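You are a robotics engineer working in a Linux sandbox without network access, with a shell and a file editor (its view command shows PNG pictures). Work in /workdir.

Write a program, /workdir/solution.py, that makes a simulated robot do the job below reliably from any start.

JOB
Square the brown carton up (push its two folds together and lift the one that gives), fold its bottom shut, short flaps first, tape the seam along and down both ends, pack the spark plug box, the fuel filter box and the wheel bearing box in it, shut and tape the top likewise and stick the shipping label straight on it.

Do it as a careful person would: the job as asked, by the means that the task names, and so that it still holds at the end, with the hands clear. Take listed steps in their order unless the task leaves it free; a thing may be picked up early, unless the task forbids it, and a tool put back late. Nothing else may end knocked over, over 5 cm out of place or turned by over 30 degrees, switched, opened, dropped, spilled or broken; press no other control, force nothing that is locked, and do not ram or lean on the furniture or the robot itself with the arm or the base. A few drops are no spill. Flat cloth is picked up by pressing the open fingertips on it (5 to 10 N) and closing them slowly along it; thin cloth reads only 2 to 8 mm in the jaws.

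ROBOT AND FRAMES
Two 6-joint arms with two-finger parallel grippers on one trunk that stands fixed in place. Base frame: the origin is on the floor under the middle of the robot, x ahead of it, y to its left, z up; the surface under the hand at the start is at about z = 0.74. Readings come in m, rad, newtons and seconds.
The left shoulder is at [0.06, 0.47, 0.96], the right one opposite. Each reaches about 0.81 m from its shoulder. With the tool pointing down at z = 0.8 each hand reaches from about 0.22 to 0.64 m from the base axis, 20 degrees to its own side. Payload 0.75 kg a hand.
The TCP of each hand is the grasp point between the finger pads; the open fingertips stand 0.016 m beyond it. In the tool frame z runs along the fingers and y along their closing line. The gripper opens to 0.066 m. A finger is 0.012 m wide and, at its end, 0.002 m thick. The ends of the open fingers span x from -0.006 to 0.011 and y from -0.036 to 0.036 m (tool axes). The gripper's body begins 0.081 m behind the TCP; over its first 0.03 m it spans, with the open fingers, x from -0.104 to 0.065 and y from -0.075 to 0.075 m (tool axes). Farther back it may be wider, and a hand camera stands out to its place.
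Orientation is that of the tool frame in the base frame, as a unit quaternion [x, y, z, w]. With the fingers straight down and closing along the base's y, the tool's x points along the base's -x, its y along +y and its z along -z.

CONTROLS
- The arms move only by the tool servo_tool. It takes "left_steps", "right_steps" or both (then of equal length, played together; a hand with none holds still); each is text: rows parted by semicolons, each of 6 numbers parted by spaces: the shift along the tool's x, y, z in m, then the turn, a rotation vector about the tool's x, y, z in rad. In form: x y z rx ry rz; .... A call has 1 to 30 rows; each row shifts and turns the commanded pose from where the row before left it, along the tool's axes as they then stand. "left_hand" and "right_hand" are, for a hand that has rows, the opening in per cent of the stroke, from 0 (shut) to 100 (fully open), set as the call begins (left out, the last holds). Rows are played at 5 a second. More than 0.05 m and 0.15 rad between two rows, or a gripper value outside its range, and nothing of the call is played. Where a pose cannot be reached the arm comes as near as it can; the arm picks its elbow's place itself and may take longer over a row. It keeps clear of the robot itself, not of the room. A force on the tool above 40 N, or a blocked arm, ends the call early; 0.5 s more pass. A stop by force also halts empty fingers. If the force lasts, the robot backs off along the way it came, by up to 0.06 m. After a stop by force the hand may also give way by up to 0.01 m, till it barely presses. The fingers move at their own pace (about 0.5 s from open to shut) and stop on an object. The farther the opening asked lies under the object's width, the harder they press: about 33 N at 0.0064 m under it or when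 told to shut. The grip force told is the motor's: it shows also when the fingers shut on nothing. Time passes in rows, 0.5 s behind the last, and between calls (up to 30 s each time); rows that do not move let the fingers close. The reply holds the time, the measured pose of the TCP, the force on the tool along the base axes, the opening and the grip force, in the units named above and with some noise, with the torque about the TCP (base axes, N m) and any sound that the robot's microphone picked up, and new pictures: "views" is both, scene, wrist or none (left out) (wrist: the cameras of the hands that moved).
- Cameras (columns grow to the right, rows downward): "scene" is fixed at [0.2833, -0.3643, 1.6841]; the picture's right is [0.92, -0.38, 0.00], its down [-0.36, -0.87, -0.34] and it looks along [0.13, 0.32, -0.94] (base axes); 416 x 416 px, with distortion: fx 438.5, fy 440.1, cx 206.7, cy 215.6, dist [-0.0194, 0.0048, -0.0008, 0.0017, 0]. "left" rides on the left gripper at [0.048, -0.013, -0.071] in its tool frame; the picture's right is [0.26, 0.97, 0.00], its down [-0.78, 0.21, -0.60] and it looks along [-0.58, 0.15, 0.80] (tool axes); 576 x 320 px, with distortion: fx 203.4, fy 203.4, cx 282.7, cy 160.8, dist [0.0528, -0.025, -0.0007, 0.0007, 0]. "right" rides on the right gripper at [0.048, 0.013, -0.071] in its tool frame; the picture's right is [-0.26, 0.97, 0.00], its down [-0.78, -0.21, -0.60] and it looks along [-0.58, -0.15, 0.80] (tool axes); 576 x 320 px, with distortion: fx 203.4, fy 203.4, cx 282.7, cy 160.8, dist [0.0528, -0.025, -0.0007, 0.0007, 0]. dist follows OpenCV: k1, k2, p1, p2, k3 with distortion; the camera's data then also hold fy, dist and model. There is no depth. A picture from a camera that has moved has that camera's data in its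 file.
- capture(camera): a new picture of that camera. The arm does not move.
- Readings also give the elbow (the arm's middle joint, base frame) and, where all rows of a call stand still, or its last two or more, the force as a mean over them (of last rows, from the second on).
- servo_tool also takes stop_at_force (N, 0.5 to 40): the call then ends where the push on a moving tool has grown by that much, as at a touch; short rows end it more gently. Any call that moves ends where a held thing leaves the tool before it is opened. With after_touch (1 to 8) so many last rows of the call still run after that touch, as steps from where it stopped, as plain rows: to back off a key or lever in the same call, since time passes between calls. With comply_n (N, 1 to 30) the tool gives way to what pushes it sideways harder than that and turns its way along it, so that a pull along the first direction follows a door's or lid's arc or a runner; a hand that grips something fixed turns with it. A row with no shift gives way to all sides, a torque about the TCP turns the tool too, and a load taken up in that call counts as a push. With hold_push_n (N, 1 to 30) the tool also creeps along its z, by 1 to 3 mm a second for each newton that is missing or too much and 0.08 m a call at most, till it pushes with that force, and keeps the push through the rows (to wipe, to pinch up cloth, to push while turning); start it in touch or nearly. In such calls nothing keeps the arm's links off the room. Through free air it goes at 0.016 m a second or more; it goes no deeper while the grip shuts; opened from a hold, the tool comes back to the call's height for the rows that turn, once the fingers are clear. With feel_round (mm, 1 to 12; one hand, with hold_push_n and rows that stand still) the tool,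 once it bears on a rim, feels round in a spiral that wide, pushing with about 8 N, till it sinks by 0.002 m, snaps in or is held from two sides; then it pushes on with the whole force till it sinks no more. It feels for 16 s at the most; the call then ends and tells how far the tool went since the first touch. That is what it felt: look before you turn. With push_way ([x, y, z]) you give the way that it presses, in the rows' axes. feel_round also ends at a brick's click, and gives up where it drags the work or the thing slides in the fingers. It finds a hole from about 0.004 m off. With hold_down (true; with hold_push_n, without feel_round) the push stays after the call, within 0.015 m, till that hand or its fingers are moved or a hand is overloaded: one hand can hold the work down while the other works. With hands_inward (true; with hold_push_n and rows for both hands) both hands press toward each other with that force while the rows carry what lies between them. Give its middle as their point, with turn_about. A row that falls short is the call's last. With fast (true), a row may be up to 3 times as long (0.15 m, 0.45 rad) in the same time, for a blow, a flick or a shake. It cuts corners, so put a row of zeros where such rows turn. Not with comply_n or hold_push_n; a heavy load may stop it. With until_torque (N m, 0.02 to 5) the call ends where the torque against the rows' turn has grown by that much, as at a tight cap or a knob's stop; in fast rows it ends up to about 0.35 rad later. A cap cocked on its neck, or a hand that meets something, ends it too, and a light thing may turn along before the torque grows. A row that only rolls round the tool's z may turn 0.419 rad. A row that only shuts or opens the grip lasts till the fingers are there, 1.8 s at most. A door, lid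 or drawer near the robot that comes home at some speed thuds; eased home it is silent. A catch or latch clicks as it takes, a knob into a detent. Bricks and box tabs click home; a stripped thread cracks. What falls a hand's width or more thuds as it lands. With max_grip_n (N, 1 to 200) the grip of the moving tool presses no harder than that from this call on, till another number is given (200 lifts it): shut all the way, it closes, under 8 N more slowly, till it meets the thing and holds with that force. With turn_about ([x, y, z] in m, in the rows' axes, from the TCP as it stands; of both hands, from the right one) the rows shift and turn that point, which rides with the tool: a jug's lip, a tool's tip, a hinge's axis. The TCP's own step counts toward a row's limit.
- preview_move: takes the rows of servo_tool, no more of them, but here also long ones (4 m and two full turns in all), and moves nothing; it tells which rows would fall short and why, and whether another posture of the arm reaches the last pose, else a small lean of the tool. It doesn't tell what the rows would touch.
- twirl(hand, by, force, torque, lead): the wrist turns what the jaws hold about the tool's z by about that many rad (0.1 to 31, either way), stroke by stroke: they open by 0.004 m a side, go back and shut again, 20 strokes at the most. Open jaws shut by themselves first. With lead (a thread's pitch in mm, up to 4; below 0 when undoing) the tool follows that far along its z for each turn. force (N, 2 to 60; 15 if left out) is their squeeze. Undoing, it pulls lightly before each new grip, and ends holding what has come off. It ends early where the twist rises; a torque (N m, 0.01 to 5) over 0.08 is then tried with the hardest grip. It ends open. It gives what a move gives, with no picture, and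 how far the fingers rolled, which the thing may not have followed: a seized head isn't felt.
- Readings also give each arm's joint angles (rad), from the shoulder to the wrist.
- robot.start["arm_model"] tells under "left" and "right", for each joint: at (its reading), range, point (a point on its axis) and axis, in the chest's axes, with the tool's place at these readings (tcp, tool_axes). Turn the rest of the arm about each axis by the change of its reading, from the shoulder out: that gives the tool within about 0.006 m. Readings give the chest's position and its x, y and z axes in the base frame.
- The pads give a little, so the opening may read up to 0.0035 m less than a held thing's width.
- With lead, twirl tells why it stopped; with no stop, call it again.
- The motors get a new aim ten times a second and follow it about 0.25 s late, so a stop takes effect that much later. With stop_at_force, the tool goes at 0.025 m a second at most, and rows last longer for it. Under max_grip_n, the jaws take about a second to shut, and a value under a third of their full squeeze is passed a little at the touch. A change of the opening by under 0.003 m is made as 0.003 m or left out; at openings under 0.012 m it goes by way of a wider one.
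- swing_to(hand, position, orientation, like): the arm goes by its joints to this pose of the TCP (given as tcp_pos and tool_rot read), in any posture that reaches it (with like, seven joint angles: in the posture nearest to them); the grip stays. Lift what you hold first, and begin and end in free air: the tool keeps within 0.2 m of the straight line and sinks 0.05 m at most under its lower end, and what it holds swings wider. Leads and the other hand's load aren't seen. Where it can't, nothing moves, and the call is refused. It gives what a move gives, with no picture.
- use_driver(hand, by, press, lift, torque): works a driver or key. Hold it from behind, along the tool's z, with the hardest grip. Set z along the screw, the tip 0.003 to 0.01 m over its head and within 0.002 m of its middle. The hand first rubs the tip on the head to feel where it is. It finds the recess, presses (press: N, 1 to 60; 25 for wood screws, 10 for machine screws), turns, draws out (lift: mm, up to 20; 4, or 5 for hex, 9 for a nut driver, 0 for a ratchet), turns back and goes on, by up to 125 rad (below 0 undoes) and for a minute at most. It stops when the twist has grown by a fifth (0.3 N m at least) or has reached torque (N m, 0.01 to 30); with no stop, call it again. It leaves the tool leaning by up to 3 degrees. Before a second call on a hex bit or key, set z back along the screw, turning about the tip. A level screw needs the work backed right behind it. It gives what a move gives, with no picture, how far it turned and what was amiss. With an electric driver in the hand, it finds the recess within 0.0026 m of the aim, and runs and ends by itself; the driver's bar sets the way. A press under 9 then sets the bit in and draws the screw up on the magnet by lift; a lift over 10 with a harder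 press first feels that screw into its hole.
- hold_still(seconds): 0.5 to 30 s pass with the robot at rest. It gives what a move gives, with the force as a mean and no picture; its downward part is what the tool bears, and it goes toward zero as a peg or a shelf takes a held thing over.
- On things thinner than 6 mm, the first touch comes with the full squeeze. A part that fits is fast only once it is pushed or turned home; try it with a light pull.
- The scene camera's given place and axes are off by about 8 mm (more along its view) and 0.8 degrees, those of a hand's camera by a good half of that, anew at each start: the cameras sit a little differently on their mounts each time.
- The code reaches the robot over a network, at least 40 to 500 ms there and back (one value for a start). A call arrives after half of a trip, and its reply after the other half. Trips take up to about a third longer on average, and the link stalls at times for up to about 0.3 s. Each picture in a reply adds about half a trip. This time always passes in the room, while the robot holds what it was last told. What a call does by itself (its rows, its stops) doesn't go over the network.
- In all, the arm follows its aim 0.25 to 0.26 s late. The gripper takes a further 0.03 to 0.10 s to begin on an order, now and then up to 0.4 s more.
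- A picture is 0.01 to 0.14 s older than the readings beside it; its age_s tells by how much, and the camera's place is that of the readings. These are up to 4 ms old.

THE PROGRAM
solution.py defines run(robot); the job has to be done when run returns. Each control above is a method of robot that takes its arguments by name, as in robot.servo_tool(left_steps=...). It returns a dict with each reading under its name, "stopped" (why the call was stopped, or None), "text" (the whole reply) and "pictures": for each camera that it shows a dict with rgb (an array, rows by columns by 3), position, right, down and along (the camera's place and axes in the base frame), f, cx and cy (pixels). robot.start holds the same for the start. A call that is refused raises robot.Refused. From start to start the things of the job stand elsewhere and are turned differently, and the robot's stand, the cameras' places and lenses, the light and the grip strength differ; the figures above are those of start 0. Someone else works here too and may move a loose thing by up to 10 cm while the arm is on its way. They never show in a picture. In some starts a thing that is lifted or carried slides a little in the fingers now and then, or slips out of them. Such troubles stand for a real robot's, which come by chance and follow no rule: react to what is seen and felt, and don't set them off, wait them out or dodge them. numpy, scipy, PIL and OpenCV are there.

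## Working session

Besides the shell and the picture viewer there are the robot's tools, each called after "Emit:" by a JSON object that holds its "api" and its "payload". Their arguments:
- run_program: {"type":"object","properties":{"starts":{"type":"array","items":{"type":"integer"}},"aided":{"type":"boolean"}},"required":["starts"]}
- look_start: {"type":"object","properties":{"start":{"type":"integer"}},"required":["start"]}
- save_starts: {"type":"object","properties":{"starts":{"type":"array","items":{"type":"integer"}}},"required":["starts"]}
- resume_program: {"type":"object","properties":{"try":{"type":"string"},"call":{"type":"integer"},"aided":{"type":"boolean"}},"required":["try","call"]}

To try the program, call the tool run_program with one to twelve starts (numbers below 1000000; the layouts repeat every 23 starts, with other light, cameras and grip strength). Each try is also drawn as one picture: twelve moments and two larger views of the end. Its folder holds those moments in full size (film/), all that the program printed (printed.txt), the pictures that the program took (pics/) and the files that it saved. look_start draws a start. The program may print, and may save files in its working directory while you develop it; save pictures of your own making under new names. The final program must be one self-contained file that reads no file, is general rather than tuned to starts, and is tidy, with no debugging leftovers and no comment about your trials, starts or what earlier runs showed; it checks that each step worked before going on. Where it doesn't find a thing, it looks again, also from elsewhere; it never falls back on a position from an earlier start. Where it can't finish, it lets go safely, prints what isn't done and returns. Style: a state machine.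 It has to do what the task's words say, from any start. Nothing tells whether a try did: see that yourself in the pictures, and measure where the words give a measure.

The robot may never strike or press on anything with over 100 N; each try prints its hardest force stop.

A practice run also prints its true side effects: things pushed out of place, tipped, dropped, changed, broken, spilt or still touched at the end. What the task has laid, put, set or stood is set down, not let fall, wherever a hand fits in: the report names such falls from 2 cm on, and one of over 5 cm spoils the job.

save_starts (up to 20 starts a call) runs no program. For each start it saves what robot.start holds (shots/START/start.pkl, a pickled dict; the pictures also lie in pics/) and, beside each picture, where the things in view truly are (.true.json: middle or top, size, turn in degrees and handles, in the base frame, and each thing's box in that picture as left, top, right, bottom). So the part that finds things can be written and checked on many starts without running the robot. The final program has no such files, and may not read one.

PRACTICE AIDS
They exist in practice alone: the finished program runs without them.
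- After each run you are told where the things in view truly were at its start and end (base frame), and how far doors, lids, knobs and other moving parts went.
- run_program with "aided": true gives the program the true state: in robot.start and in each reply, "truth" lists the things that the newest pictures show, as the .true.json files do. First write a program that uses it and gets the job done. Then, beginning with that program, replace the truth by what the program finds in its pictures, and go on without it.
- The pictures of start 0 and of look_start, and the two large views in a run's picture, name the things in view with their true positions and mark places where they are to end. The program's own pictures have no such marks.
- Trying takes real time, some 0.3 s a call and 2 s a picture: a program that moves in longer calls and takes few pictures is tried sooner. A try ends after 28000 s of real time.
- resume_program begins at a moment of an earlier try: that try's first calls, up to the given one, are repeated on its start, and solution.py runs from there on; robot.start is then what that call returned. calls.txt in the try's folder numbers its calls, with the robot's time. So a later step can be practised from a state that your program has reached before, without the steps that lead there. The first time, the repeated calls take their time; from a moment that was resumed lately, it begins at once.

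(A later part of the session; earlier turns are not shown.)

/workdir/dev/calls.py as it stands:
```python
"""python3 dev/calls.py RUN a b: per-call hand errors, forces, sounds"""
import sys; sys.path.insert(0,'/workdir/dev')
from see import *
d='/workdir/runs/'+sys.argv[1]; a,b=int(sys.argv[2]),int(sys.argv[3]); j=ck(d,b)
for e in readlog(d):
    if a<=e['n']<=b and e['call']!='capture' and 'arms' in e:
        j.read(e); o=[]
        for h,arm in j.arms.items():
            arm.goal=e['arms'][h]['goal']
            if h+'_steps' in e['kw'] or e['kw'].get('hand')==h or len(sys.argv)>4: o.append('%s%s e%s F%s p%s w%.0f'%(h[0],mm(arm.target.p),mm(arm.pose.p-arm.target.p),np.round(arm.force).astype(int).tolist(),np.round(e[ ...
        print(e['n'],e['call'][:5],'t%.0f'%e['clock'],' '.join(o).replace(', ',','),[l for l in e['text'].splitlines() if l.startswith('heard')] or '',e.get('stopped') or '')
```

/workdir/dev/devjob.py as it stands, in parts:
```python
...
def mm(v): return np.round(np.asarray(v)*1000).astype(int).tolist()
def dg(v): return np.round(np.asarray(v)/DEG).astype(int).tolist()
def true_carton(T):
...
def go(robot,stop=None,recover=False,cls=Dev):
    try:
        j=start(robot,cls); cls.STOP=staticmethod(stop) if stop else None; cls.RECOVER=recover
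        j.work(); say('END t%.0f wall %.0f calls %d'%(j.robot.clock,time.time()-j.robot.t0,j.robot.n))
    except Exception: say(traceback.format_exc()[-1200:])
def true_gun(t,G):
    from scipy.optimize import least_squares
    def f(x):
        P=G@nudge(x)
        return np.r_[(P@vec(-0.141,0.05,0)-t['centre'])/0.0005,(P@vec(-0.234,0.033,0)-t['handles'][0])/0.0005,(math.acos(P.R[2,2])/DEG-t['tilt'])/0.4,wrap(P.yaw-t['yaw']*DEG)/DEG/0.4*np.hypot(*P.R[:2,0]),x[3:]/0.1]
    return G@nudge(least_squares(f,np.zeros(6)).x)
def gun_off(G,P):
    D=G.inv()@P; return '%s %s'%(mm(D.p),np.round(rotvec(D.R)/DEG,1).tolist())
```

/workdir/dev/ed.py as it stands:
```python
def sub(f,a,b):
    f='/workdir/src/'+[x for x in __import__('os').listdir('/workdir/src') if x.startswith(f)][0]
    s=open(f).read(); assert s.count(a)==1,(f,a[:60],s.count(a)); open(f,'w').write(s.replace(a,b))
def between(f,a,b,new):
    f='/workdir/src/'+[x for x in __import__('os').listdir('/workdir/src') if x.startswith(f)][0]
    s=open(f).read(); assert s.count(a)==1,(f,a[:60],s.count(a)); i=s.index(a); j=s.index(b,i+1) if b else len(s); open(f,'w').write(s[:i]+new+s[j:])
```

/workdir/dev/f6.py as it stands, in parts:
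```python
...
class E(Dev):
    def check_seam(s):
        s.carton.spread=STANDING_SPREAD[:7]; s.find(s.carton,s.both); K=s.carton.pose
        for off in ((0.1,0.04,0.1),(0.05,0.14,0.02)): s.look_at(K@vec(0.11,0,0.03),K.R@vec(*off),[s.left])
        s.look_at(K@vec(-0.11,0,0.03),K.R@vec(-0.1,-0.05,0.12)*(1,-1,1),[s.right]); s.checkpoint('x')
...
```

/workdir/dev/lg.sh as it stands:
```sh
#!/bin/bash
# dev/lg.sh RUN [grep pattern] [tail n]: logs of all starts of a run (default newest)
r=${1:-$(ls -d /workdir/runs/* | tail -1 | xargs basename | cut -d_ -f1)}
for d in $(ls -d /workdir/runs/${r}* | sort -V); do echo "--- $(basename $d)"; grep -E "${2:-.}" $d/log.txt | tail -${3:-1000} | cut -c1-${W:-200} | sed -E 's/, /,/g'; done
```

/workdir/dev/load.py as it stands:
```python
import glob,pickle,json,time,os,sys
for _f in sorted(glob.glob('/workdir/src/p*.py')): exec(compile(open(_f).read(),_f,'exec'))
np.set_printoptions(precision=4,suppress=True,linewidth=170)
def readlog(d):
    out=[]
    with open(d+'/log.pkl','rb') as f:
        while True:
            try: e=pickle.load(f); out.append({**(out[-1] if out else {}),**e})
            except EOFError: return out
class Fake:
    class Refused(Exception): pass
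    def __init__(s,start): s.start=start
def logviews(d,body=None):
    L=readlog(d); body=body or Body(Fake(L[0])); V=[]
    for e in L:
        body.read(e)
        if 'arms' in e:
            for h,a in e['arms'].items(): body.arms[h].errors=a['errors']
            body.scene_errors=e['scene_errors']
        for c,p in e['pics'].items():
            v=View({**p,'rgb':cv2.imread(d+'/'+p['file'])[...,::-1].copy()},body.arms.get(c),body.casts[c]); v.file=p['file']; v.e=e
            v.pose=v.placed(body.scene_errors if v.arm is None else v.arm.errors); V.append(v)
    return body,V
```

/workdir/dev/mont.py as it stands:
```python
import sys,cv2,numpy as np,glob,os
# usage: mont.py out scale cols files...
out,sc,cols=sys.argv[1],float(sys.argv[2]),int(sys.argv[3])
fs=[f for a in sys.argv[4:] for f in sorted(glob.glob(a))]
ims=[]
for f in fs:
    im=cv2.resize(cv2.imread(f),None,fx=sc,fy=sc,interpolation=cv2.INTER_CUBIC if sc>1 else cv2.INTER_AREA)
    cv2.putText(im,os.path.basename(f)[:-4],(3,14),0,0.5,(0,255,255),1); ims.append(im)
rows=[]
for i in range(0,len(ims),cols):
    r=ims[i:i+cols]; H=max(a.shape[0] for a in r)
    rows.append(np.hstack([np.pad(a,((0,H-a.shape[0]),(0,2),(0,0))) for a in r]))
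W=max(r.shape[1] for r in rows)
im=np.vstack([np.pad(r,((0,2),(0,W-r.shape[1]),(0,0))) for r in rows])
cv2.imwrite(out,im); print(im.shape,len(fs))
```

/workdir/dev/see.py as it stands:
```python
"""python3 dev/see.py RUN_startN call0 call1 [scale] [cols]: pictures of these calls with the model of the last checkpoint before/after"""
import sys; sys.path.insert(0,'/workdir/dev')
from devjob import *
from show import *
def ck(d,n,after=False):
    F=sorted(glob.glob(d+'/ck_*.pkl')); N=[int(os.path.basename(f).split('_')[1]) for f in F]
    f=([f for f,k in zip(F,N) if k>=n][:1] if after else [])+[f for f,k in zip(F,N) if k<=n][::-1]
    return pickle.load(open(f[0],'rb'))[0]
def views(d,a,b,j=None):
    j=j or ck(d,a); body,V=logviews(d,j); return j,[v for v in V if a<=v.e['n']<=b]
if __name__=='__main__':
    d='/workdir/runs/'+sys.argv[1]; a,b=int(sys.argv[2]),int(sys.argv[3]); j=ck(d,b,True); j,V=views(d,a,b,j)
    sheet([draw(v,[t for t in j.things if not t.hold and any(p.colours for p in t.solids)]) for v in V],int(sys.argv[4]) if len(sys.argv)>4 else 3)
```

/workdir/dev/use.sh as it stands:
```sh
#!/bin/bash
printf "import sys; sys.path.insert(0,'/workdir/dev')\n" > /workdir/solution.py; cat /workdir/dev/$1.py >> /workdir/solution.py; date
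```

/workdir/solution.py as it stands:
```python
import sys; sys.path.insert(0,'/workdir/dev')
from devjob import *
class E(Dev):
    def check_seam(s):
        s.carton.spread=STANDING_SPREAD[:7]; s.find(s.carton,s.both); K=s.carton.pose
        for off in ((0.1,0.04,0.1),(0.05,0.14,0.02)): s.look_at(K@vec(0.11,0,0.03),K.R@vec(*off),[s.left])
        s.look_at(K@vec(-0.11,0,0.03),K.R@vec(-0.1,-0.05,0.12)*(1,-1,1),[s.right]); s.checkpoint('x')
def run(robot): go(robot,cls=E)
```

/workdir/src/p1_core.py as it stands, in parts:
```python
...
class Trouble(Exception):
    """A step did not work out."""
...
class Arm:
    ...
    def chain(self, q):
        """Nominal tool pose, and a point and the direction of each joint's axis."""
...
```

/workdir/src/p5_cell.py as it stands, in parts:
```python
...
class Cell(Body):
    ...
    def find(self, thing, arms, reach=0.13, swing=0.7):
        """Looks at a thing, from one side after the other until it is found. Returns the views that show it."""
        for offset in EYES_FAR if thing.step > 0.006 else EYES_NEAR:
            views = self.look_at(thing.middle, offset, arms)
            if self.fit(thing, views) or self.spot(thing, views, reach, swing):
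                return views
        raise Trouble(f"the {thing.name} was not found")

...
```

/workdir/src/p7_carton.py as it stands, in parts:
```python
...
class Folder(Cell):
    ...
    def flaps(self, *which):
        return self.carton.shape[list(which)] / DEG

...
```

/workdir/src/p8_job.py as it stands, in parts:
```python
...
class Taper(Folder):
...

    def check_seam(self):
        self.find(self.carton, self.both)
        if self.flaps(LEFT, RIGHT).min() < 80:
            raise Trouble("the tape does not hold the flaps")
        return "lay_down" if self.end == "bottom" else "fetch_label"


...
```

```bash
cd /workdir/dev; python3 - <<'E'
from ed import *
sub('p8','''    def check_seam(self):
        self.find(self.carton, self.both)
        if self.flaps(LEFT, RIGHT).min() < 80:
            raise Trouble("the tape does not hold the flaps")
''','''    def check_seam(self):
        self.carton.spread = STANDING_SPREAD[:7]
        self.find(self.carton, self.both)
''')
E
cat > f7.py <<'E'
from devjob import *
def run(robot): go(robot)
E
cd ..; dev/use.sh f7
```

```text
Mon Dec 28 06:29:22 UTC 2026
```

Emit:
{"api": "resume_program", "payload": {"try": "092_start0", "call": 229, "aided": true}}

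```text
start 0: the program ran to its end; ended at 650 s after 203 calls; force stops 1, the hardest at 40 N; side effects: pk gun is still touched; pk carton back top is still touched; pk carton front top is still touched; picture: runs/094_start0/film.png
truly, at the start (base frame, m): spark plug box middle [0.336, -0.331, 0.759], turned -89.0 degrees; brown carton inside top [0.417, 0.081, 0.818], turned -82.0 degrees; fuel filter box middle [0.412, -0.354, 0.763], turned -89.0 degrees; wheel bearing box middle [0.414, -0.244, 0.758], turned -89.0 degrees; shipping label middle [0.541, -0.316, 0.821], turned -89.0 degrees; brown carton left bottom flap middle [0.372, 0.11, 0.748], turned to 0.0 degrees (shut 90.0, open 0.0); brown carton front bottom flap middle [0.373, 0.075, 0.742], turned to 0.0 degrees (shut 90.0, open 0.0); spares board middle [0.46, -0.298, 0.743], turned -89.0 degrees; label feeder middle [0.567, -0.316, 0.783], turned -89.0 degrees; brown carton left wall middle [0.456, 0.121, 0.748], turned to 2.0 degrees (shut 90.0, open 0.0); brown carton back bottom flap middle [0.393, -0.074, 0.751], turned to 0.0 degrees (shut 90.0, open 0.0); brown carton back wall middle [0.481, -0.062, 0.751], turned to 178.0 degrees (shut 90.0, open 0.0); brown carton left top flap middle [0.541, 0.132, 0.748], turned to 0.0 degrees (shut 90.0, open 0.0); brown carton front top flap middle [0.549, 0.098, 0.742], turned to 0.0 degrees (shut 90.0, open 0.0); brown carton back top flap middle [0.569, -0.05, 0.751], turned to 0.0 degrees (shut 90.0, open 0.0); red tape gun middle [0.501, 0.325, 0.775], turned 0.0 degrees
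truly, at the end (base frame, m): brown carton middle [0.363, 0.03, 0.792], turned 49.0 degrees; shipping label middle [0.541, -0.316, 0.821], turned -89.0 degrees; brown carton back top flap middle [0.454, -0.041, 0.844], turned to 89.1 degrees (shut 90.0, open 0.0); brown carton front top flap middle [0.392, 0.005, 0.844], turned to 89.1 degrees (shut 90.0, open 0.0); brown carton right top flap middle [0.473, 0.036, 0.839], turned to 89.7 degrees (shut 90.0, open 0.0); red tape gun middle [0.255, -0.213, 0.845], turned 48.0 degrees; brown carton left top flap middle [0.373, -0.072, 0.839], turned to 89.7 degrees (shut 90.0, open 0.0); brown carton back wall middle [0.482, -0.067, 0.792], turned to 92.4 degrees (shut 90.0, open 0.0); brown carton left wall middle [0.349, -0.102, 0.792], turned to 87.6 degrees (shut 90.0, open 0.0); spares board middle [0.46, -0.298, 0.743], turned -89.0 degrees; carton leaflet middle [0.77, -0.011, 0.873], turned -84.0 degrees; label feeder middle [0.567, -0.316, 0.783], turned -89.0 degrees; tape gun board middle [0.503, 0.325, 0.743], turned -90.0 degrees
truly, parts that move: brown carton left bottom flap turns from 90 (shut) to 0 (open) degrees: 0 at the start, 0 to 90 on the way, 89.8 at the end; brown carton front bottom flap turns from 90 (shut) to 0 (open) degrees: 0 at the start, 0 to 90.2 on the way, 90.1 at the end; brown carton left wall turns from 90 (shut) to 0 (open) degrees: 2 at the start, 2 to 87.6 on the way, 87.6 at the end; brown carton back bottom flap turns from 90 (shut) to 0 (open) degrees: 0 at the start, 0 to 90.3 on the way, 90.1 at the end; brown carton back wall turns from 90 (shut) to 0 (open) degrees: 178 at the start, 92.4 to 178 on the way, 92.4 at the end; brown carton left top flap turns from 90 (shut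) to 0 (open) degrees: 0 at the start, -0.5 to 152.2 on the way, 89.7 at the end; brown carton front top flap turns from 90 (shut) to 0 (open) degrees: 0 at the start, -115.5 to 90.3 on the way, 89.1 at the end; brown carton back top flap turns from 90 (shut) to 0 (open) degrees: 0 at the start, -115.8 to 90.3 on the way, 89.1 at the end
```

```bash
cd /workdir; W=170 dev/lg.sh 094
```

```text
--- 094_start0
RESUMED (np.float64(0.0),'093_start0','ck_229_check_seam.pkl')
== check_seam bottom call 229 t348
 233 fit carton ok v3 0.61/658 d8,4.7 [386,26,865] h39.0 [-3,90,90,91,90] TRUE [387,27,866] h37.2 s1.9 Bb90 Fb90 Lb90 Rb90
== lay_down bottom call 234 t354
 240 fit carton ok v3 0.53/369 d2,1.2 [385,25,865] h37.9 [-3,90,90,91,90] TRUE [387,27,866] h37.2 s1.9 Bb90 Fb90 Lb90 Rb90
 242 exp the carton is not betw: l[0,0,-1] F[-14,17,-2] r[0,0,0] F[16,-10,-6]
 244 exp the carton slipped fro: l[-2,-1,0] F[-7,15,3] r[-2,0,-3] F[10,-9,-8]
 245 exp the carton slipped fro: l[-2,0,0] F[-10,18,4] r[-3,1,1] F[-12,-20,4]
 252 fit carton ok v3 0.71/681 d3,3.1 [428,23,853] h-0.1 [3,0,0,0,0] TRUE [428,24,853] h-0.4 s1.9 Bb90 Fb90 rise-88/0
== stand_up top call 253 t383
 261 fit carton ok v3 0.64/403 d2,0.3 [428,25,853] h0.2 [0,0,0,0,0] TRUE [428,24,853] h-0.4 s1.9 Bb90 Fb90 rise-88/0
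 263 exp the carton is not betw: l[1,0,-1] F[-3,21,4] r[2,0,2] F[-2,-21,3]
 265 exp the carton slipped fro: l[-4,-2,-1] F[-10,17,4] r[1,0,1] F[-8,-18,4]
 266 exp the carton slipped fro: l[-3,-3,-1] F[-14,18,5] r[0,2,1] F[-1,-12,3]
 273 fit carton ok v3 0.66/838 d3,0.5 [418,-27,792] h43.5 [0,-2,1,2,1] TRUE [419,-28,792] h42.5 s2.3 Bb90 Fb90 Lb90
== place top call 274 t417
== splay top call 274 t417
 280 fit carton ok v3 0.57/483 d1,0.1 [418,-26,792] h43.3 [1,-1,3,2,-1] TRUE [419,-28,792] h42.5 s2.3 Bb90 Fb90 Rb90
 281 exp a flap does not give: l[-1,-1,0] F[1,-1,4] r[-1,0,2] F[3,2,4]
 285 exp a flap does not give: l[-1,1,-1] F[-8,11,4] r[0,1,0] F[5,1,7]
 287 exp a flap does not give: l[1,1,1] F[-6,9,-1] r[0,-1,-2] F[16,9,-1]
 292 fit carton ok v3 0.68/703 d3,0.2 [419,-29,792] h43.6 [1,-1,2,-63,-62] TRUE [419,-28,792] h43.0 s2.3 Bt-65 Fb90 Ft-64 Lb90
== pack top call 293 t446
 296 fit spark  ok v2 0.74/57 d2,1.8 [339,-330,759] h-90.0 TRUE [336,-331,759] y-89
 300 fit spark  ok v2 0.95/61 d2,1.4 [337,-330,759] h-88.6 TRUE [336,-331,759] y-89
== pack top call 313 t477
 316 fit fuel f ok v2 0.82/83 d1,0.3 [413,-353,763] h-87.4 TRUE [412,-354,763] y-89
 321 fit fuel f ok v2 0.91/65 d1,1.2 [413,-354,763] h-88.7 TRUE [412,-354,763] y-89
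== pack top call 332 t512
 335 fit wheel  ok v2 0.90/60 d0,0.0 [415,-243,758] h91.5 TRUE [414,-244,758] y-89
 339 fit wheel  ok v2 0.95/65 d0,0.2 [416,-243,758] h91.7 TRUE [414,-244,758] y-89
== pack top call 353 t545
== fold_short top call 353 t545
 362 fit carton ok v3 0.82/408 d12,5.5 [424,-18,792] h49.0 [1,0,-1,-66,-65] TRUE [424,-18,792] h48.6 s1.9 Bb90 Bt-65 Fb90 Ft-64 Lb90 Rb90
 370 fit carton ok v3 0.82/407 d0,0.1 [424,-18,792] h49.2 [1,0,0,-65,-65] TRUE [424,-18,792] h48.6 s1.9 Bt-65 Fb90 Ft-64 Lb90 Rb90
 371 exp a flap does not give: l[1,1,-1] F[2,-1,4] r[0,0,0] F[2,2,5]
 375 exp a flap does not give: l[-5,-6,2] F[-8,8,3] r[1,1,3] F[3,2,9]
 376 exp a flap does not give: l[-5,-3,-2] F[-10,8,4] r[0,0,-2] F[6,5,8]
 377 exp a flap does not give: l[-2,1,-2] F[-4,-6,7] r[0,0,1] F[11,12,0]
 379 exp a flap does not give: l[0,1,0] F[12,-11,-1] r[0,0,1] F[7,6,-3]
 384 fit carton ok v3 0.72/674 d2,0.2 [422,-18,792] h49.3 [1,88,91,-62,-63] TRUE [423,-18,792] h48.6 s2.4 Bt-65 Fb90 Ft-64 Lb90 Lt88 Rb90 Rt89
== fold_long top call 385 t581
 394 fit carton ok v3 0.70/677 d0,0.6 [422,-17,792] h50.0 [2,87,83,-62,-64] TRUE [423,-18,792] h48.6 s2.4 Bb90 Bt-65 Fb90 Ft-64 Lt88 Rb90 Rt89
 395 exp a flap does not give: l[1,1,0] F[2,0,3] r[2,-2,1] F[-1,-1,3]
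 399 exp a flap does not give: l[-1,-1,1] F[-7,7,8] r[-2,2,5] F[4,2,7]
 403 exp the long flaps are not: r[-3,-1,-3] F[3,2,18]
 406 fit carton ok v2 0.73/417 d2,0.2 [423,-19,792] h49.7 [1,90,90,92,91] TRUE [423,-18,792] h48.6 s2.2 Bt90 Ft90 Lt90 Rt90
== fetch_gun top call 407 t610
 410 fit tape g ok v2 0.67/215 d4,0.6 [642,272,775] h-0.5 TRUE [502,325,775] y-1
 416 fit tape g ok v2 0.63/221 d3,0.3 [641,275,775] h-0.1 TRUE [502,325,775] y-1
== tape top call 422 t635
 426 gauge [-1,1,-22] [-0.0,6.7,-0.3] TRUE [-4,1,-30] [0.3,9.4,0.9]
 427 exp the roller has left it: l[2,2,2] F[0,20,0]
 427 roll [-0.137,0.01,-40.0] T [-134,-7,15] lean -40 ax [1,-2] r [-4,-1,-3]
  #429 stops so far: 1,the hardest at 40 N
  #429 stopped in row 4 (left hand): the force on the tool passed its limit at 40 N (the readings are from after the stop); the commanded pose is now the measured one
TROUBLE tape top call 429 the move was stopped: stopped in row 4 (left hand): the force on the tool passed its limit at 40 N (the readings are from after the stop); the c
TRUE [422,-19,792] h48.6 s2.2 Bt89 Ft89 Lt90 Rt90
END t650 wall 335 calls 432
```

View /workdir/runs/094_start0/film.png

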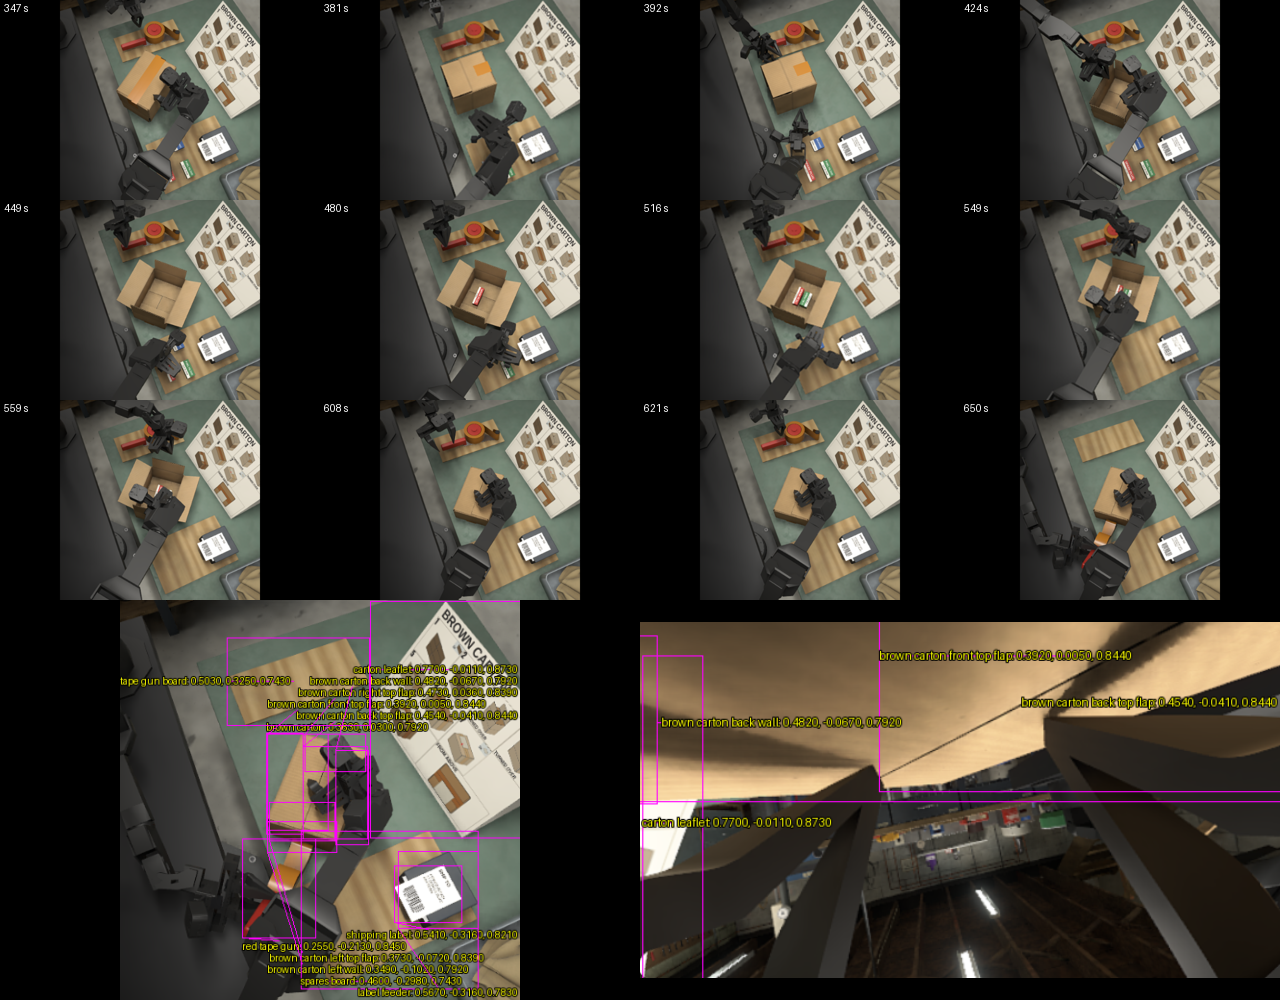

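```bash
cd /workdir; python3 dev/calls.py 094_start0 340 353; python3 dev/calls.py 094_start0 416 430; ls runs/094_start0 | grep -E "p04[23]"; cat dev/dryjob.py
```

```text
340 servo t522 r[428,-242,775] e[2,-1,3] F[1,1,6] p[0,0,0] w66  
341 servo t522 r[428,-242,775] e[1,-1,0] F[2,0,7] p[0,0,0] w66  
342 servo t524 r[428,-242,775] e[-2,-1,-1] F[0,-2,5] p[0,0,0] w66  
343 servo t524 r[428,-242,775] e[-1,1,0] F[-10,-7,3] p[0,0,0] w66  
344 servo t527 r[428,-242,775] e[-1,2,-1] F[-4,-4,5] p[0,0,0] w48  
345 hold_ t528   
346 servo t530 r[428,-242,815] e[-3,2,-3] F[-1,0,-7] p[0,0,0] w48  
347 servo t534 r[403,-57,931] e[-2,-1,-1] F[-11,-13,-4] p[0,0,0] w48  
348 swing t535 r[403,-57,931] e[-1,-1,0] F[-11,-13,-4] p[0,0,0] w48  
349 servo t537 r[394,-52,798] e[-1,-1,-2] F[3,2,3] p[0,0,0] w48  
350 servo t538 r[394,-52,798] e[0,1,1] F[-9,-13,0] p[0,0,0] w48  
351 servo t540 r[394,-52,778] e[0,1,1] F[3,3,3] p[0,0,0] w48  
352 servo t542 r[394,-52,778] e[0,1,0] F[-3,-2,0] p[0,0,0] w57  
353 servo t545 r[403,-57,931] e[1,1,4] F[-1,0,-6] p[0,0,0] w57  
417 servo t624 l[451,309,776] e[-1,-1,-1] F[2,0,3] p[0,0,0] w46  
418 servo t625 l[451,309,776] e[0,0,-1] F[-5,2,3] p[0,0,0] w46  
419 servo t626 l[451,309,776] e[1,1,1] F[-8,3,7] p[0,0,0] w23  
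420 hold_ t628   
421 servo t633 l[449,389,830] e[-1,1,-1] F[-7,-3,2] p[0,0,2] w22  
422 servo t635 l[448,389,930] e[1,2,-1] F[7,3,-11] p[0,0,0] w22  
423 servo t642 l[238,-234,1042] e[2,143,10] F[0,11,-3] p[0,0,0] w22  
424 servo t644 l[238,-234,1042] e[2,2,2] F[0,22,-4] p[0,0,0] w22  
427 servo t647 l[238,-235,929] e[2,2,2] F[0,20,0] p[0,0,0] w22  
428 servo t648 l[238,-235,929] e[0,-1,0] F[1,22,0] p[0,0,0] w22  
429 servo t650 l[245,-226,929] e[-3,-2,-36] F[1,19,0] p[0,0,0] w22  stopped in row 4 (left hand): the force on the tool passed its limit at 40 N (the readings are from after the stop); the commanded pose is now the measured one
p0425_scene.png
p0426_left.png
p0430_scene.png
p0431_left.png
p0432_right.png
"""python3 dev/dryjob.py starts... : kinematic dry run of the whole job with a collision audit"""
import sys; sys.path.insert(0,'/workdir/dev')
import load, traceback
from load import *
WD=pickle.load(open('/workdir/dev/worlds.pkl','rb'))
def line(): return [f.lineno for f in traceback.extract_stack() if 'p7' in f.filename or 'p8' in f.filename or 'p9' in f.filename][0]
PIV=float(os.environ.get("PIV",5))
class Robot:
    class Refused(Exception): pass
class Dry(Job):
    def call(s,control,**kw):
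        s.t+=0.8+0.2*max([kw[k].count(';')+1 for k in kw if k.endswith('_steps')] or [0])+kw.get('seconds',0)
        for h,a in s.arms.items():
            a.q=a.goal.copy()
            if h+'_hand' in kw: a.width=kw[h+'_hand']*STROKE/100
        s.heard+=['rip']
        if s.state=='fetch_gun' and kw.get('left_hand')==0: s.left.width=0.022
        if s.state=='pack' and kw.get('right_hand')==0: s.right.width=SPARES[s.boxes[0].name][0][1]
        return {}
    def look(s,camera): s.pics+=1; s.t+=0.3
    def fit(s,*a,**k): return True
    def gauge(s,arm,sp): arm.held.hold=about(0.01*Z,ry(-PIV*DEG))@GUN_GRIP.inv()
    def play(s,joints,push=None,**o):
        for a,Q in joints.items():
            w=o.get(a.name+'_hand'); 
            for t in s.things:
                if t.hold: continue
                if t.name in ('carton','flat carton') and s.state in ('square','stand_up','lay_down','place','make_room') and not s.free: continue
                D=s.clearance(a,Q,t.solids); d=D.min(); k=(s.state+s.end[0],a.name[0],t.name+'*'*s.free)
                if d<s.audit.get(k,0.012): s.audit[k]=d; s.where[k]=(Q[D.argmin()].copy(),a.width,line())
            r=min(min(*(q-a.LIMITS[:,0]),*(a.LIMITS[:,1]-q)) for q in Q); k=(s.state+s.end[0],a.name[0],'room')
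            if r/DEG/1000<s.audit.get(k,0.008): s.audit[k]=r/DEG/1000
        d=s.apart(joints).min(); k=(s.state+s.end[0],'','apart')
        if d<s.audit.get(k,0.02): s.audit[k]=d; s.where[k]=(0,0,line())
        Job.play(s,joints,push,**o)
    def sweep(s,*a,**k): s.free=1; Job.sweep(s,*a,**k); s.free=0
def world(n):
    b,st,_=pickle.load(open('/workdir/runs/077_start%d/cal.pkl'%n,'rb')); e=readlog('/workdir/runs/077_start%d'%n)[-1]; r=Robot(); r.start=e
    j=Dry(r); j.t=j.pics=j.free=0; j.audit={}; j.where={}; w=WD[n]
    for h,a in j.arms.items(): a.errors=b.arms[h].errors; a.seat=b.arms[h].seat; a.q=REST.copy(); j.reset(a)
    load.survey=lambda body:(st.slabs,[],0)
    def spot(t,*a):
        t.pose=Pose(*w[{'spark plug box':'red','fuel filter box':'green','wheel bearing box':'blue'}.get(t.name,t.name)]); return True
    j.spot=spot; return j
def dry(n):
    j=world(n); j.state='take_stock'; t0=time.time(); seq=[]
    try:
        while j.state and len(seq)<40:
            seq.append(j.state); j.state=getattr(j,j.state)()
    except Trouble as e: print(n,'TROUBLE',j.state,j.end,e,[l.strip() for l in traceback.format_exc().splitlines() if 'p7' in l or 'p8' in l][-1][-40:])
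    return j,seq,time.time()-t0
if __name__=='__main__':
    A={}
    for n in map(int,sys.argv[1:]):
        j,seq,t=dry(n); print('%d: t%.0f p%d d%d'%(n,j.t,j.pics,seq.count('make_room')-1),end='; ')
        for k,d in j.audit.items():
            if d<A.get(k,(1,))[0]: A[k]=(d,'%d%s'%(n,'@%d'%j.where[k][2] if k in j.where else ''))
    o={}
    for (s,a,t),(d,n) in A.items(): o.setdefault(s,[]).append('%s:%s %.0f(%s)'%(a,t[:7],d*1000,n))
    for s in o: print(s,'; '.join(o[s]))
```

```bash
cd /workdir/dev; cat > t1.py <<'E'
from devjob import *
import sys
d='/workdir/runs/'+sys.argv[1]; a,b=int(sys.argv[2]),int(sys.argv[3])
L=readlog(d); arm=Arm('left')
for e in L:
    if a<=e['n']<=b and 'arms' in e:
        arm.errors=e['arms']['left']['errors']; q=np.delete(e['left_joint angles'],2); T=arm.fk(q); G=T@GUN_GRIP.inv()
        t=[t for t in e.get('truth') or [] if t['name']=='red tape gun']
        print(e['n'],mm(T.p),dg(q),gun_off(G,true_gun(t[0],G)) if t else '-',e['left_grip_width'],e['left_gripper_force'])
E
python3 t1.py 094_start0 416 430; python3 t1.py 089_start0 186 200
```

```text
416 [451, 319, 845] [17, 21, 105, -169, -54, 8] [1, 1, -74] [10.0, -0.3, -0.2] 0.0459 0.1
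417 [450, 308, 775] [19, 30, 107, -167, -43, 7] [2, -1, -4] [9.8, 0.0, -0.6] 0.0459 0.0
418 [451, 309, 775] [18, 30, 107, -166, -43, 6] [1, -3, -3] [10.3, -0.4, -0.9] 0.0459 0.1
419 [452, 310, 777] [18, 30, 106, -167, -44, 6] [0, -1, -1] [8.3, -0.7, 0.0] 0.0234 32.9
420 [452, 310, 777] [18, 30, 106, -167, -44, 6] [1, -1, -3] [8.3, -0.1, 0.2] 0.0231 32.4
421 [448, 390, 829] [-18, 45, 116, -97, -89, -70] [1, 0, -17] [0.2, 4.7, 0.4] 0.0216 27.7
422 [449, 391, 929] [-18, 26, 123, -94, -88, -60] [1, -1, -19] [0.2, 5.2, 0.2] 0.0216 27.0
423 [240, -91, 1052] [85, 20, 101, 59, -47, -86] [-2, 0, -17] [0.7, 5.2, 0.5] 0.0216 27.2
424 [240, -232, 1044] [89, 55, 40, 89, -52, -125] [-6, 0, -42] [0.2, 13.3, 0.5] 0.0219 27.4
425 [240, -232, 1044] [89, 55, 40, 89, -52, -125] [-6, 1, -43] [0.3, 13.4, 0.9] 0.0219 27.4
426 [240, -232, 1044] [89, 55, 40, 89, -52, -125] [-6, 1, -43] [0.3, 13.4, 0.9] 0.0219 27.4
427 [240, -233, 931] [90, 67, 34, 91, -57, -123] [-6, 0, -42] [-0.5, 13.4, 0.6] 0.0216 27.3
428 [238, -236, 929] [90, 69, 32, 91, -57, -123] [-6, 1, -44] [0.7, 13.7, 0.8] 0.0216 27.6
429 [242, -227, 893] [89, 69, 38, 89, -56, -119] [-4, 2, -43] [-0.0, 13.7, 0.8] 0.0216 27.2
430 [242, -227, 893] [89, 69, 38, 89, -56, -119] [-5, 2, -42] [-0.1, 13.5, 0.9] 0.0216 27.2
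186 [452, 319, 845] [17, 21, 105, -169, -53, 8] [0, 3, -74] [10.0, -0.1, 0.3] 0.0459 0.1
187 [451, 308, 775] [19, 30, 107, -167, -43, 7] [1, 0, -4] [9.8, 0.0, -0.1] 0.0459 0.1
188 [452, 309, 775] [19, 30, 107, -167, -43, 7] [1, -1, -5] [8.9, 0.6, 0.0] 0.0234 33.0
189 [452, 309, 775] [19, 30, 107, -167, -42, 7] [1, -2, -2] [8.8, 0.0, -0.1] 0.0234 32.7
190 [447, 390, 828] [-18, 45, 115, -98, -89, -70] [1, -3, -16] [-0.1, 4.8, -0.3] 0.0216 32.7
191 [447, 390, 928] [-18, 28, 120, -98, -90, -58] [0, -2, -17] [0.3, 5.0, -0.0] 0.0216 33.4
192 [177, -72, 1120] [90, 8, 107, 53, -41, -86] [-2, 0, -15] [-0.3, 5.1, 0.2] 0.0216 33.2
193 [161, -136, 1114] [93, 20, 91, 63, -43, -96] [-2, 1, -14] [-0.2, 4.8, 0.4] 0.0216 32.6
194 [158, -138, 998] [93, 31, 97, 49, -53, -78] [-3, -1, -14] [-0.5, 4.8, 0.1] 0.0216 32.9
195 [157, -137, 996] [93, 31, 97, 49, -53, -78] [-2, 1, -16] [0.7, 5.0, 0.4] 0.0216 33.2
196 [155, -138, 1000] [93, 31, 97, 49, -52, -78] [-1, 1, -15] [0.4, 4.7, 0.4] 0.0216 32.3
197 [160, -136, 1001] [93, 31, 98, 49, -53, -78] [-3, -1, -14] [-0.2, 4.9, -0.1] 0.0216 33.3
198 [168, -130, 1001] [92, 30, 99, 47, -53, -77] [-1, 4, -16] [0.3, 5.2, 1.7] 0.0219 32.8
199 [170, -131, 1041] [92, 26, 98, 50, -49, -84] [0, 11, -16] [0.1, 5.1, 3.8] 0.0222 32.9
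200 [170, -131, 1041] [92, 26, 98, 50, -49, -84] [0, 11, -16] [0.1, 5.1, 3.8] 0.0222 32.9
```

```bash
cd /workdir; python3 dev/mont.py v/a.png 1 2 runs/094_start0/p0425_scene.png runs/094_start0/p0426_left.png runs/094_start0/p0430_scene.png runs/094_start0/p0431_left.png
```

```text
(836, 996, 3) 4
```

View /workdir/v/a.png

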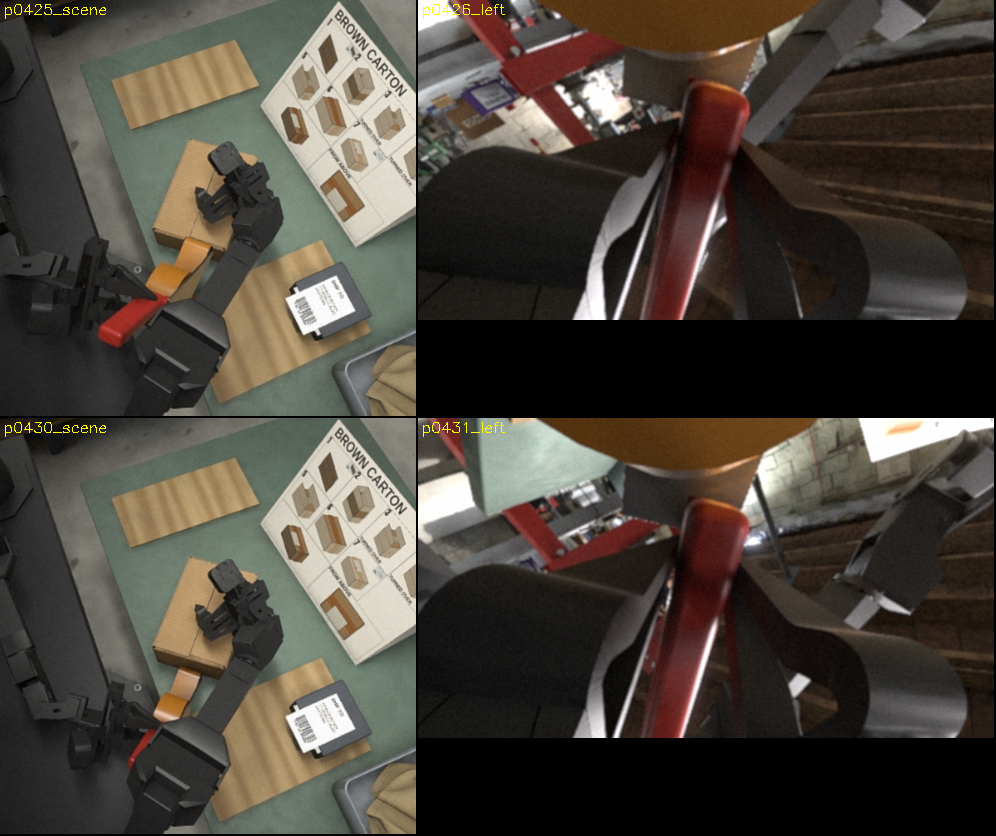

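```bash
cd /workdir/dev; cat > t2.py <<'E'
from devjob import *
d='/workdir/runs/094_start0'
L=readlog(d); arm=Arm('left'); r=Arm('right')
for e in L:
    if 422<=e['n']<=430 and 'arms' in e:
        arm.errors=e['arms']['left']['errors']; q=np.delete(e['left_joint angles'],2); T=arm.fk(q); G=T@GUN_GRIP.inv()
        t=[t for t in e.get('truth') or [] if t['name']=='red tape gun']; G=true_gun(t[0],G)
        qr=np.delete(e['right_joint angles'],2); _,P,_=r.chain(qr)
        H=G@vec(-0.294,0.033,0)
        up=np.linspace(P[1],P[2],30); fo=np.linspace(P[2],P[3],30)
        print(e['n'],'end',mm(H),'elbow',mm(P[2]),'wrist',mm(P[3]),'d up %.0f fore %.0f'%(1000*np.linalg.norm(up-H,axis=1).min(),1000*np.linalg.norm(fo-H,axis=1).min()),dg(qr),e['right_ft_force'])
E
python3 t2.py; python3 - <<'E'
import sys; sys.path.insert(0,'/workdir/dev')
from devjob import *
for d in ('094_start0','092_start0','089_start0'):
  L=readlog('/workdir/runs/'+d)
  print([(e['n'],e['left_gripper_force']) for e in L if e.get('left_gripper_force',0)>10 and e['left_grip_width']>0.01])
E
```

```text
422 end [350, 365, 931] elbow [271, -312, 1115] wrist [489, -148, 990] d up 705 fore 534 [37, 48, 66, 55, 62, -98] [0.5, 0.9, 19.1]
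423 end [193, -131, 1138] elbow [271, -312, 1115] wrist [489, -148, 990] d up 198 fore 196 [37, 48, 66, 55, 62, -98] [-0.3, 1.2, 17.9]
424 end [189, -268, 1128] elbow [271, -312, 1115] wrist [489, -148, 990] d up 90 fore 94 [37, 48, 66, 55, 62, -98] [0.6, 0.7, 17.6]
425 end [189, -268, 1128] elbow [271, -312, 1115] wrist [489, -148, 990] d up 90 fore 94 [37, 48, 66, 55, 62, -98] [0.6, 0.7, 17.6]
426 end [189, -268, 1128] elbow [271, -312, 1115] wrist [489, -148, 990] d up 90 fore 94 [37, 48, 66, 55, 62, -98] [0.6, 0.7, 17.6]
427 end [195, -280, 1013] elbow [271, -312, 1115] wrist [489, -148, 990] d up 97 fore 131 [37, 48, 66, 55, 62, -98] [0.5, 0.5, 17.0]
428 end [193, -281, 1011] elbow [271, -312, 1115] wrist [489, -148, 990] d up 98 fore 133 [37, 48, 66, 55, 62, -98] [0.4, 0.5, 17.7]
429 end [198, -277, 972] elbow [271, -312, 1115] wrist [489, -148, 989] d up 126 fore 161 [37, 48, 66, 56, 62, -98] [-2.0, -2.3, 2.6]
430 end [198, -277, 973] elbow [271, -312, 1115] wrist [489, -148, 989] d up 126 fore 161 [37, 48, 66, 56, 62, -98] [-2.0, -2.3, 2.6]
[(419, 32.9), (420, 32.4), (421, 27.7), (422, 27.0), (423, 27.2), (424, 27.4), (425, 27.4), (426, 27.4), (427, 27.3), (428, 27.6), (429, 27.2), (430, 27.2), (431, 27.2), (432, 27.2)]
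[(195, 33.2), (196, 33.2), (197, 32.7), (198, 32.7), (199, 32.7), (200, 32.8), (201, 33.1), (202, 33.4), (203, 34.0), (204, 32.7), (205, 33.0), (206, 33.7), (207, 32.9), (208, 33.3), (209, 33.1), (210, 32.7), (211, 32.6), (212, 32.9), (213, 33.1), (214, 32.9), (215, 33.3), (216, 32.6), (217, 33.5), (218, 32.9), (219, 32.9), (220, 33.2), (221, 32.9), (222, 33.1), (223, 32.7), (224, 32.8), (225, 33.3)]
[(188, 33.0), (189, 32.7), (190, 32.7), (191, 33.4), (192, 33.2), (193, 32.6), (194, 32.9), (195, 33.2), (196, 32.3), (197, 33.3), (198, 32.8), (199, 32.9), (200, 32.9), (201, 32.9), (202, 32.9)]
```

```bash
cd /workdir/dev; cat > t3.py <<'E'
from devjob import *
import sys
d='/workdir/runs/'+sys.argv[1]; a,b=int(sys.argv[2]),int(sys.argv[3])
L=readlog(d); last=''
for e in L:
    if a<=e['n']<=b:
        T={t['name']:t for t in e.get('truth') or []}
        s=true_carton(T)[:60]+' '+' '.join('%s%s/%.0f'%(k[:2],mm(t['centre']),t['yaw']) for k,t in T.items() if k.endswith('box'))
        if s!=last: print(e['n'],e['call'][:5],s)
        last=s
E
python3 t3.py 094_start0 293 362 | cut -c1-170
```

```text
293 hold_ TRUE [419, -28, 792] h43.0 s2.3 Bt-65 Fb90 Ft-64 Lb90 sp[336, -331, 759]/-89 fu[412, -354, 763]/-89 wh[414, -244, 758]/-89
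294 servo TRUE [419, -28, 792] h43.0 s2.3 Bt-65 Ft-64 Lb90 sp[336, -331, 759]/-89 fu[412, -354, 763]/-89 wh[414, -244, 758]/-89
305 servo TRUE [419, -28, 792] h43.0 s2.3 Bt-65 Ft-64 Lb90 sp[342, -330, 759]/-88 fu[412, -354, 763]/-89 wh[414, -244, 758]/-89
306 hold_ TRUE [419, -28, 792] h43.0 s2.3 Bt-65 Ft-64 Lb90 sp[342, -330, 760]/-88 fu[412, -354, 763]/-89 wh[414, -244, 758]/-89
307 servo TRUE [419, -28, 792] h43.0 s2.3 Bt-65 Ft-64 Lb90 sp[338, -331, 797]/-88 fu[412, -354, 763]/-89 wh[414, -244, 758]/-89
308 servo TRUE [419, -28, 792] h43.0 s2.3 Bb90 Bt-65 Fb90 Ft-64 Lb90 sp[413, -39, 914]/-136 fu[412, -354, 763]/-89 wh[414, -244, 758]/-89
309 swing TRUE [419, -28, 792] h43.0 s2.3 Bb90 Bt-65 Fb90 Ft-64 Lb90 sp[415, -37, 914]/-136 fu[412, -354, 763]/-89 wh[414, -244, 758]/-89
310 servo TRUE [419, -28, 792] h43.0 s2.3 Bb90 Bt-65 Fb90 Ft-64 Lb90 R sp[425, -4, 783]/-136 fu[412, -354, 763]/-89 wh[414, -244, 758]/-89
311 servo TRUE [419, -28, 792] h43.0 s2.3 Bb90 Bt-65 Fb90 Ft-64 Lb90 R sp[425, -4, 761]/-136 fu[412, -354, 763]/-89 wh[414, -244, 758]/-89
312 servo TRUE [419, -28, 792] h43.0 s2.3 Bb90 Bt-65 Fb90 Ft-64 Lb90 R sp[424, -4, 759]/-135 fu[412, -354, 763]/-89 wh[414, -244, 758]/-89
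313 servo TRUE [419, -28, 792] h43.0 s2.3 Bb90 Bt-65 Fb90 Ft-64 Lb90 sp[424, -4, 759]/-135 fu[412, -354, 763]/-89 wh[414, -244, 758]/-89
314 servo TRUE [419, -28, 792] h43.0 s2.3 Bt-65 Ft-64 Lb90 sp[424, -4, 759]/-135 fu[412, -354, 763]/-89 wh[414, -244, 758]/-89
323 servo TRUE [419, -28, 792] h43.0 s2.3 Bt-65 Ft-64 Lb90 sp[424, -4, 759]/-135 fu[412, -355, 763]/-89 wh[414, -244, 758]/-89
325 servo TRUE [419, -28, 792] h43.0 s2.3 Bt-65 Ft-64 Lb90 sp[424, -4, 759]/-135 fu[414, -353, 806]/-88 wh[414, -244, 758]/-89
326 servo TRUE [419, -28, 792] h43.0 s2.3 Bb90 Bt-65 Fb90 Ft-64 Lb90 sp[424, -4, 759]/-135 fu[425, -55, 923]/44 wh[414, -244, 758]/-89
327 swing TRUE [419, -28, 792] h43.0 s2.3 Bb90 Bt-65 Fb90 Ft-64 Lb90 sp[424, -4, 759]/-135 fu[426, -53, 923]/44 wh[414, -244, 758]/-89
328 servo TRUE [419, -28, 792] h43.0 s2.3 Bb90 Bt-65 Fb90 Lb90 Rb90 sp[424, -4, 759]/-135 fu[451, -38, 791]/44 wh[414, -244, 758]/-89
329 servo TRUE [419, -28, 792] h43.0 s2.3 Bb90 Bt-65 Fb90 Lb90 Rb90 sp[424, -4, 759]/-135 fu[450, -37, 789]/43 wh[414, -244, 758]/-89
330 servo TRUE [419, -28, 792] h43.0 s2.3 Bb90 Bt-65 Fb90 Ft-64 Lb90 R sp[424, -4, 759]/-135 fu[450, -35, 770]/43 wh[414, -244, 758]/-89
331 servo TRUE [419, -28, 792] h43.0 s2.3 Bb90 Bt-65 Fb90 Ft-64 Lb90 R sp[424, -4, 759]/-135 fu[449, -35, 763]/43 wh[414, -244, 758]/-89
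332 servo TRUE [419, -28, 792] h43.0 s2.3 Bb90 Bt-65 Fb90 Ft-64 Lb90 sp[424, -4, 759]/-135 fu[449, -35, 763]/43 wh[414, -244, 758]/-89
333 servo TRUE [420, -28, 792] h43.0 s2.2 Bb90 Bt-65 Ft-64 Lb90 sp[424, -4, 759]/-135 fu[449, -35, 763]/43 wh[414, -244, 758]/-89
336 servo TRUE [423, -20, 792] h47.7 s2.3 Bb90 Bt-66 Ft-64 Lb90 sp[426, 5, 759]/-131 fu[454, -24, 763]/48 wh[414, -244, 758]/-89
337 swing TRUE [424, -20, 792] h47.5 s2.2 Bb90 Bt-66 Ft-64 Lb90 sp[426, 5, 759]/-131 fu[454, -24, 763]/48 wh[414, -244, 758]/-89
338 captu TRUE [424, -19, 792] h47.7 s2.3 Bb90 Bt-66 Ft-64 Lb90 sp[426, 5, 759]/-131 fu[454, -24, 763]/48 wh[414, -244, 758]/-89
340 servo TRUE [424, -18, 792] h48.6 s1.7 Bb90 Bt-80 Ft-64 Lb90 sp[427, 6, 759]/-130 fu[455, -23, 763]/49 wh[414, -244, 758]/-89
341 servo TRUE [424, -18, 792] h48.6 s1.7 Bb90 Bt-84 Ft-64 Lb90 sp[427, 6, 759]/-130 fu[455, -23, 763]/49 wh[414, -244, 758]/-89
342 servo TRUE [424, -18, 792] h48.6 s1.7 Bb90 Bt-85 Ft-64 Lb90 sp[427, 6, 759]/-130 fu[455, -23, 763]/49 wh[414, -244, 758]/-89
343 servo TRUE [424, -18, 792] h48.4 s2.1 Bb90 Bt-85 Ft-64 Lb90 sp[427, 6, 759]/-130 fu[455, -23, 763]/49 wh[414, -244, 758]/-89
344 servo TRUE [424, -18, 792] h48.4 s2.1 Bb90 Bt-84 Ft-64 Lb90 sp[427, 6, 759]/-130 fu[455, -22, 763]/49 wh[414, -242, 758]/-87
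346 servo TRUE [424, -18, 792] h48.4 s2.1 Bb90 Bt-65 Ft-64 Lb90 sp[427, 6, 759]/-130 fu[455, -22, 763]/49 wh[413, -242, 796]/-87
347 servo TRUE [424, -18, 792] h48.4 s2.1 Bb90 Bt-65 Fb90 Ft-64 Lb90 sp[427, 6, 759]/-130 fu[455, -22, 763]/49 wh[393, -69, 915]/-46
348 swing TRUE [424, -18, 792] h48.4 s2.1 Bb90 Bt-65 Fb90 Ft-64 Lb90 sp[427, 6, 759]/-130 fu[455, -22, 763]/49 wh[393, -68, 916]/-46
349 servo TRUE [424, -18, 792] h48.6 s1.9 Bb90 Bt-65 Fb90 Ft-64 Lb90 R sp[427, 6, 759]/-130 fu[455, -22, 763]/49 wh[385, -62, 782]/-46
350 servo TRUE [424, -18, 792] h48.6 s1.9 Bb90 Bt-65 Fb90 Ft-64 Lb90 R sp[427, 6, 759]/-130 fu[455, -22, 763]/49 wh[386, -61, 784]/-46
351 servo TRUE [424, -18, 792] h48.6 s1.9 Bb90 Bt-65 Fb90 Ft-64 Lb90 R sp[427, 6, 759]/-130 fu[455, -22, 763]/49 wh[386, -60, 764]/-46
352 servo TRUE [424, -18, 792] h48.6 s1.9 Bb90 Bt-65 Fb90 Ft-64 Lb90 R sp[427, 6, 759]/-130 fu[455, -22, 763]/49 wh[386, -60, 759]/-45
353 servo TRUE [424, -18, 792] h48.6 s1.9 Bb90 Bt-65 Fb90 Ft-64 Lb90 sp[427, 6, 759]/-130 fu[455, -22, 763]/49 wh[386, -60, 759]/-45
354 servo TRUE [424, -18, 792] h48.6 s1.9 Bb90 Bt-65 Ft-64 Lb90 Rb90 sp[427, 6, 759]/-130 fu[455, -22, 763]/49 wh[386, -60, 759]/-45
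360 captu TRUE [424, -18, 792] h48.6 s1.9 Bb90 Bt-65 Fb90 Ft-64 Lb90 R sp[427, 6, 759]/-130 fu[455, -22, 763]/49 wh[386, -60, 759]/-45
```

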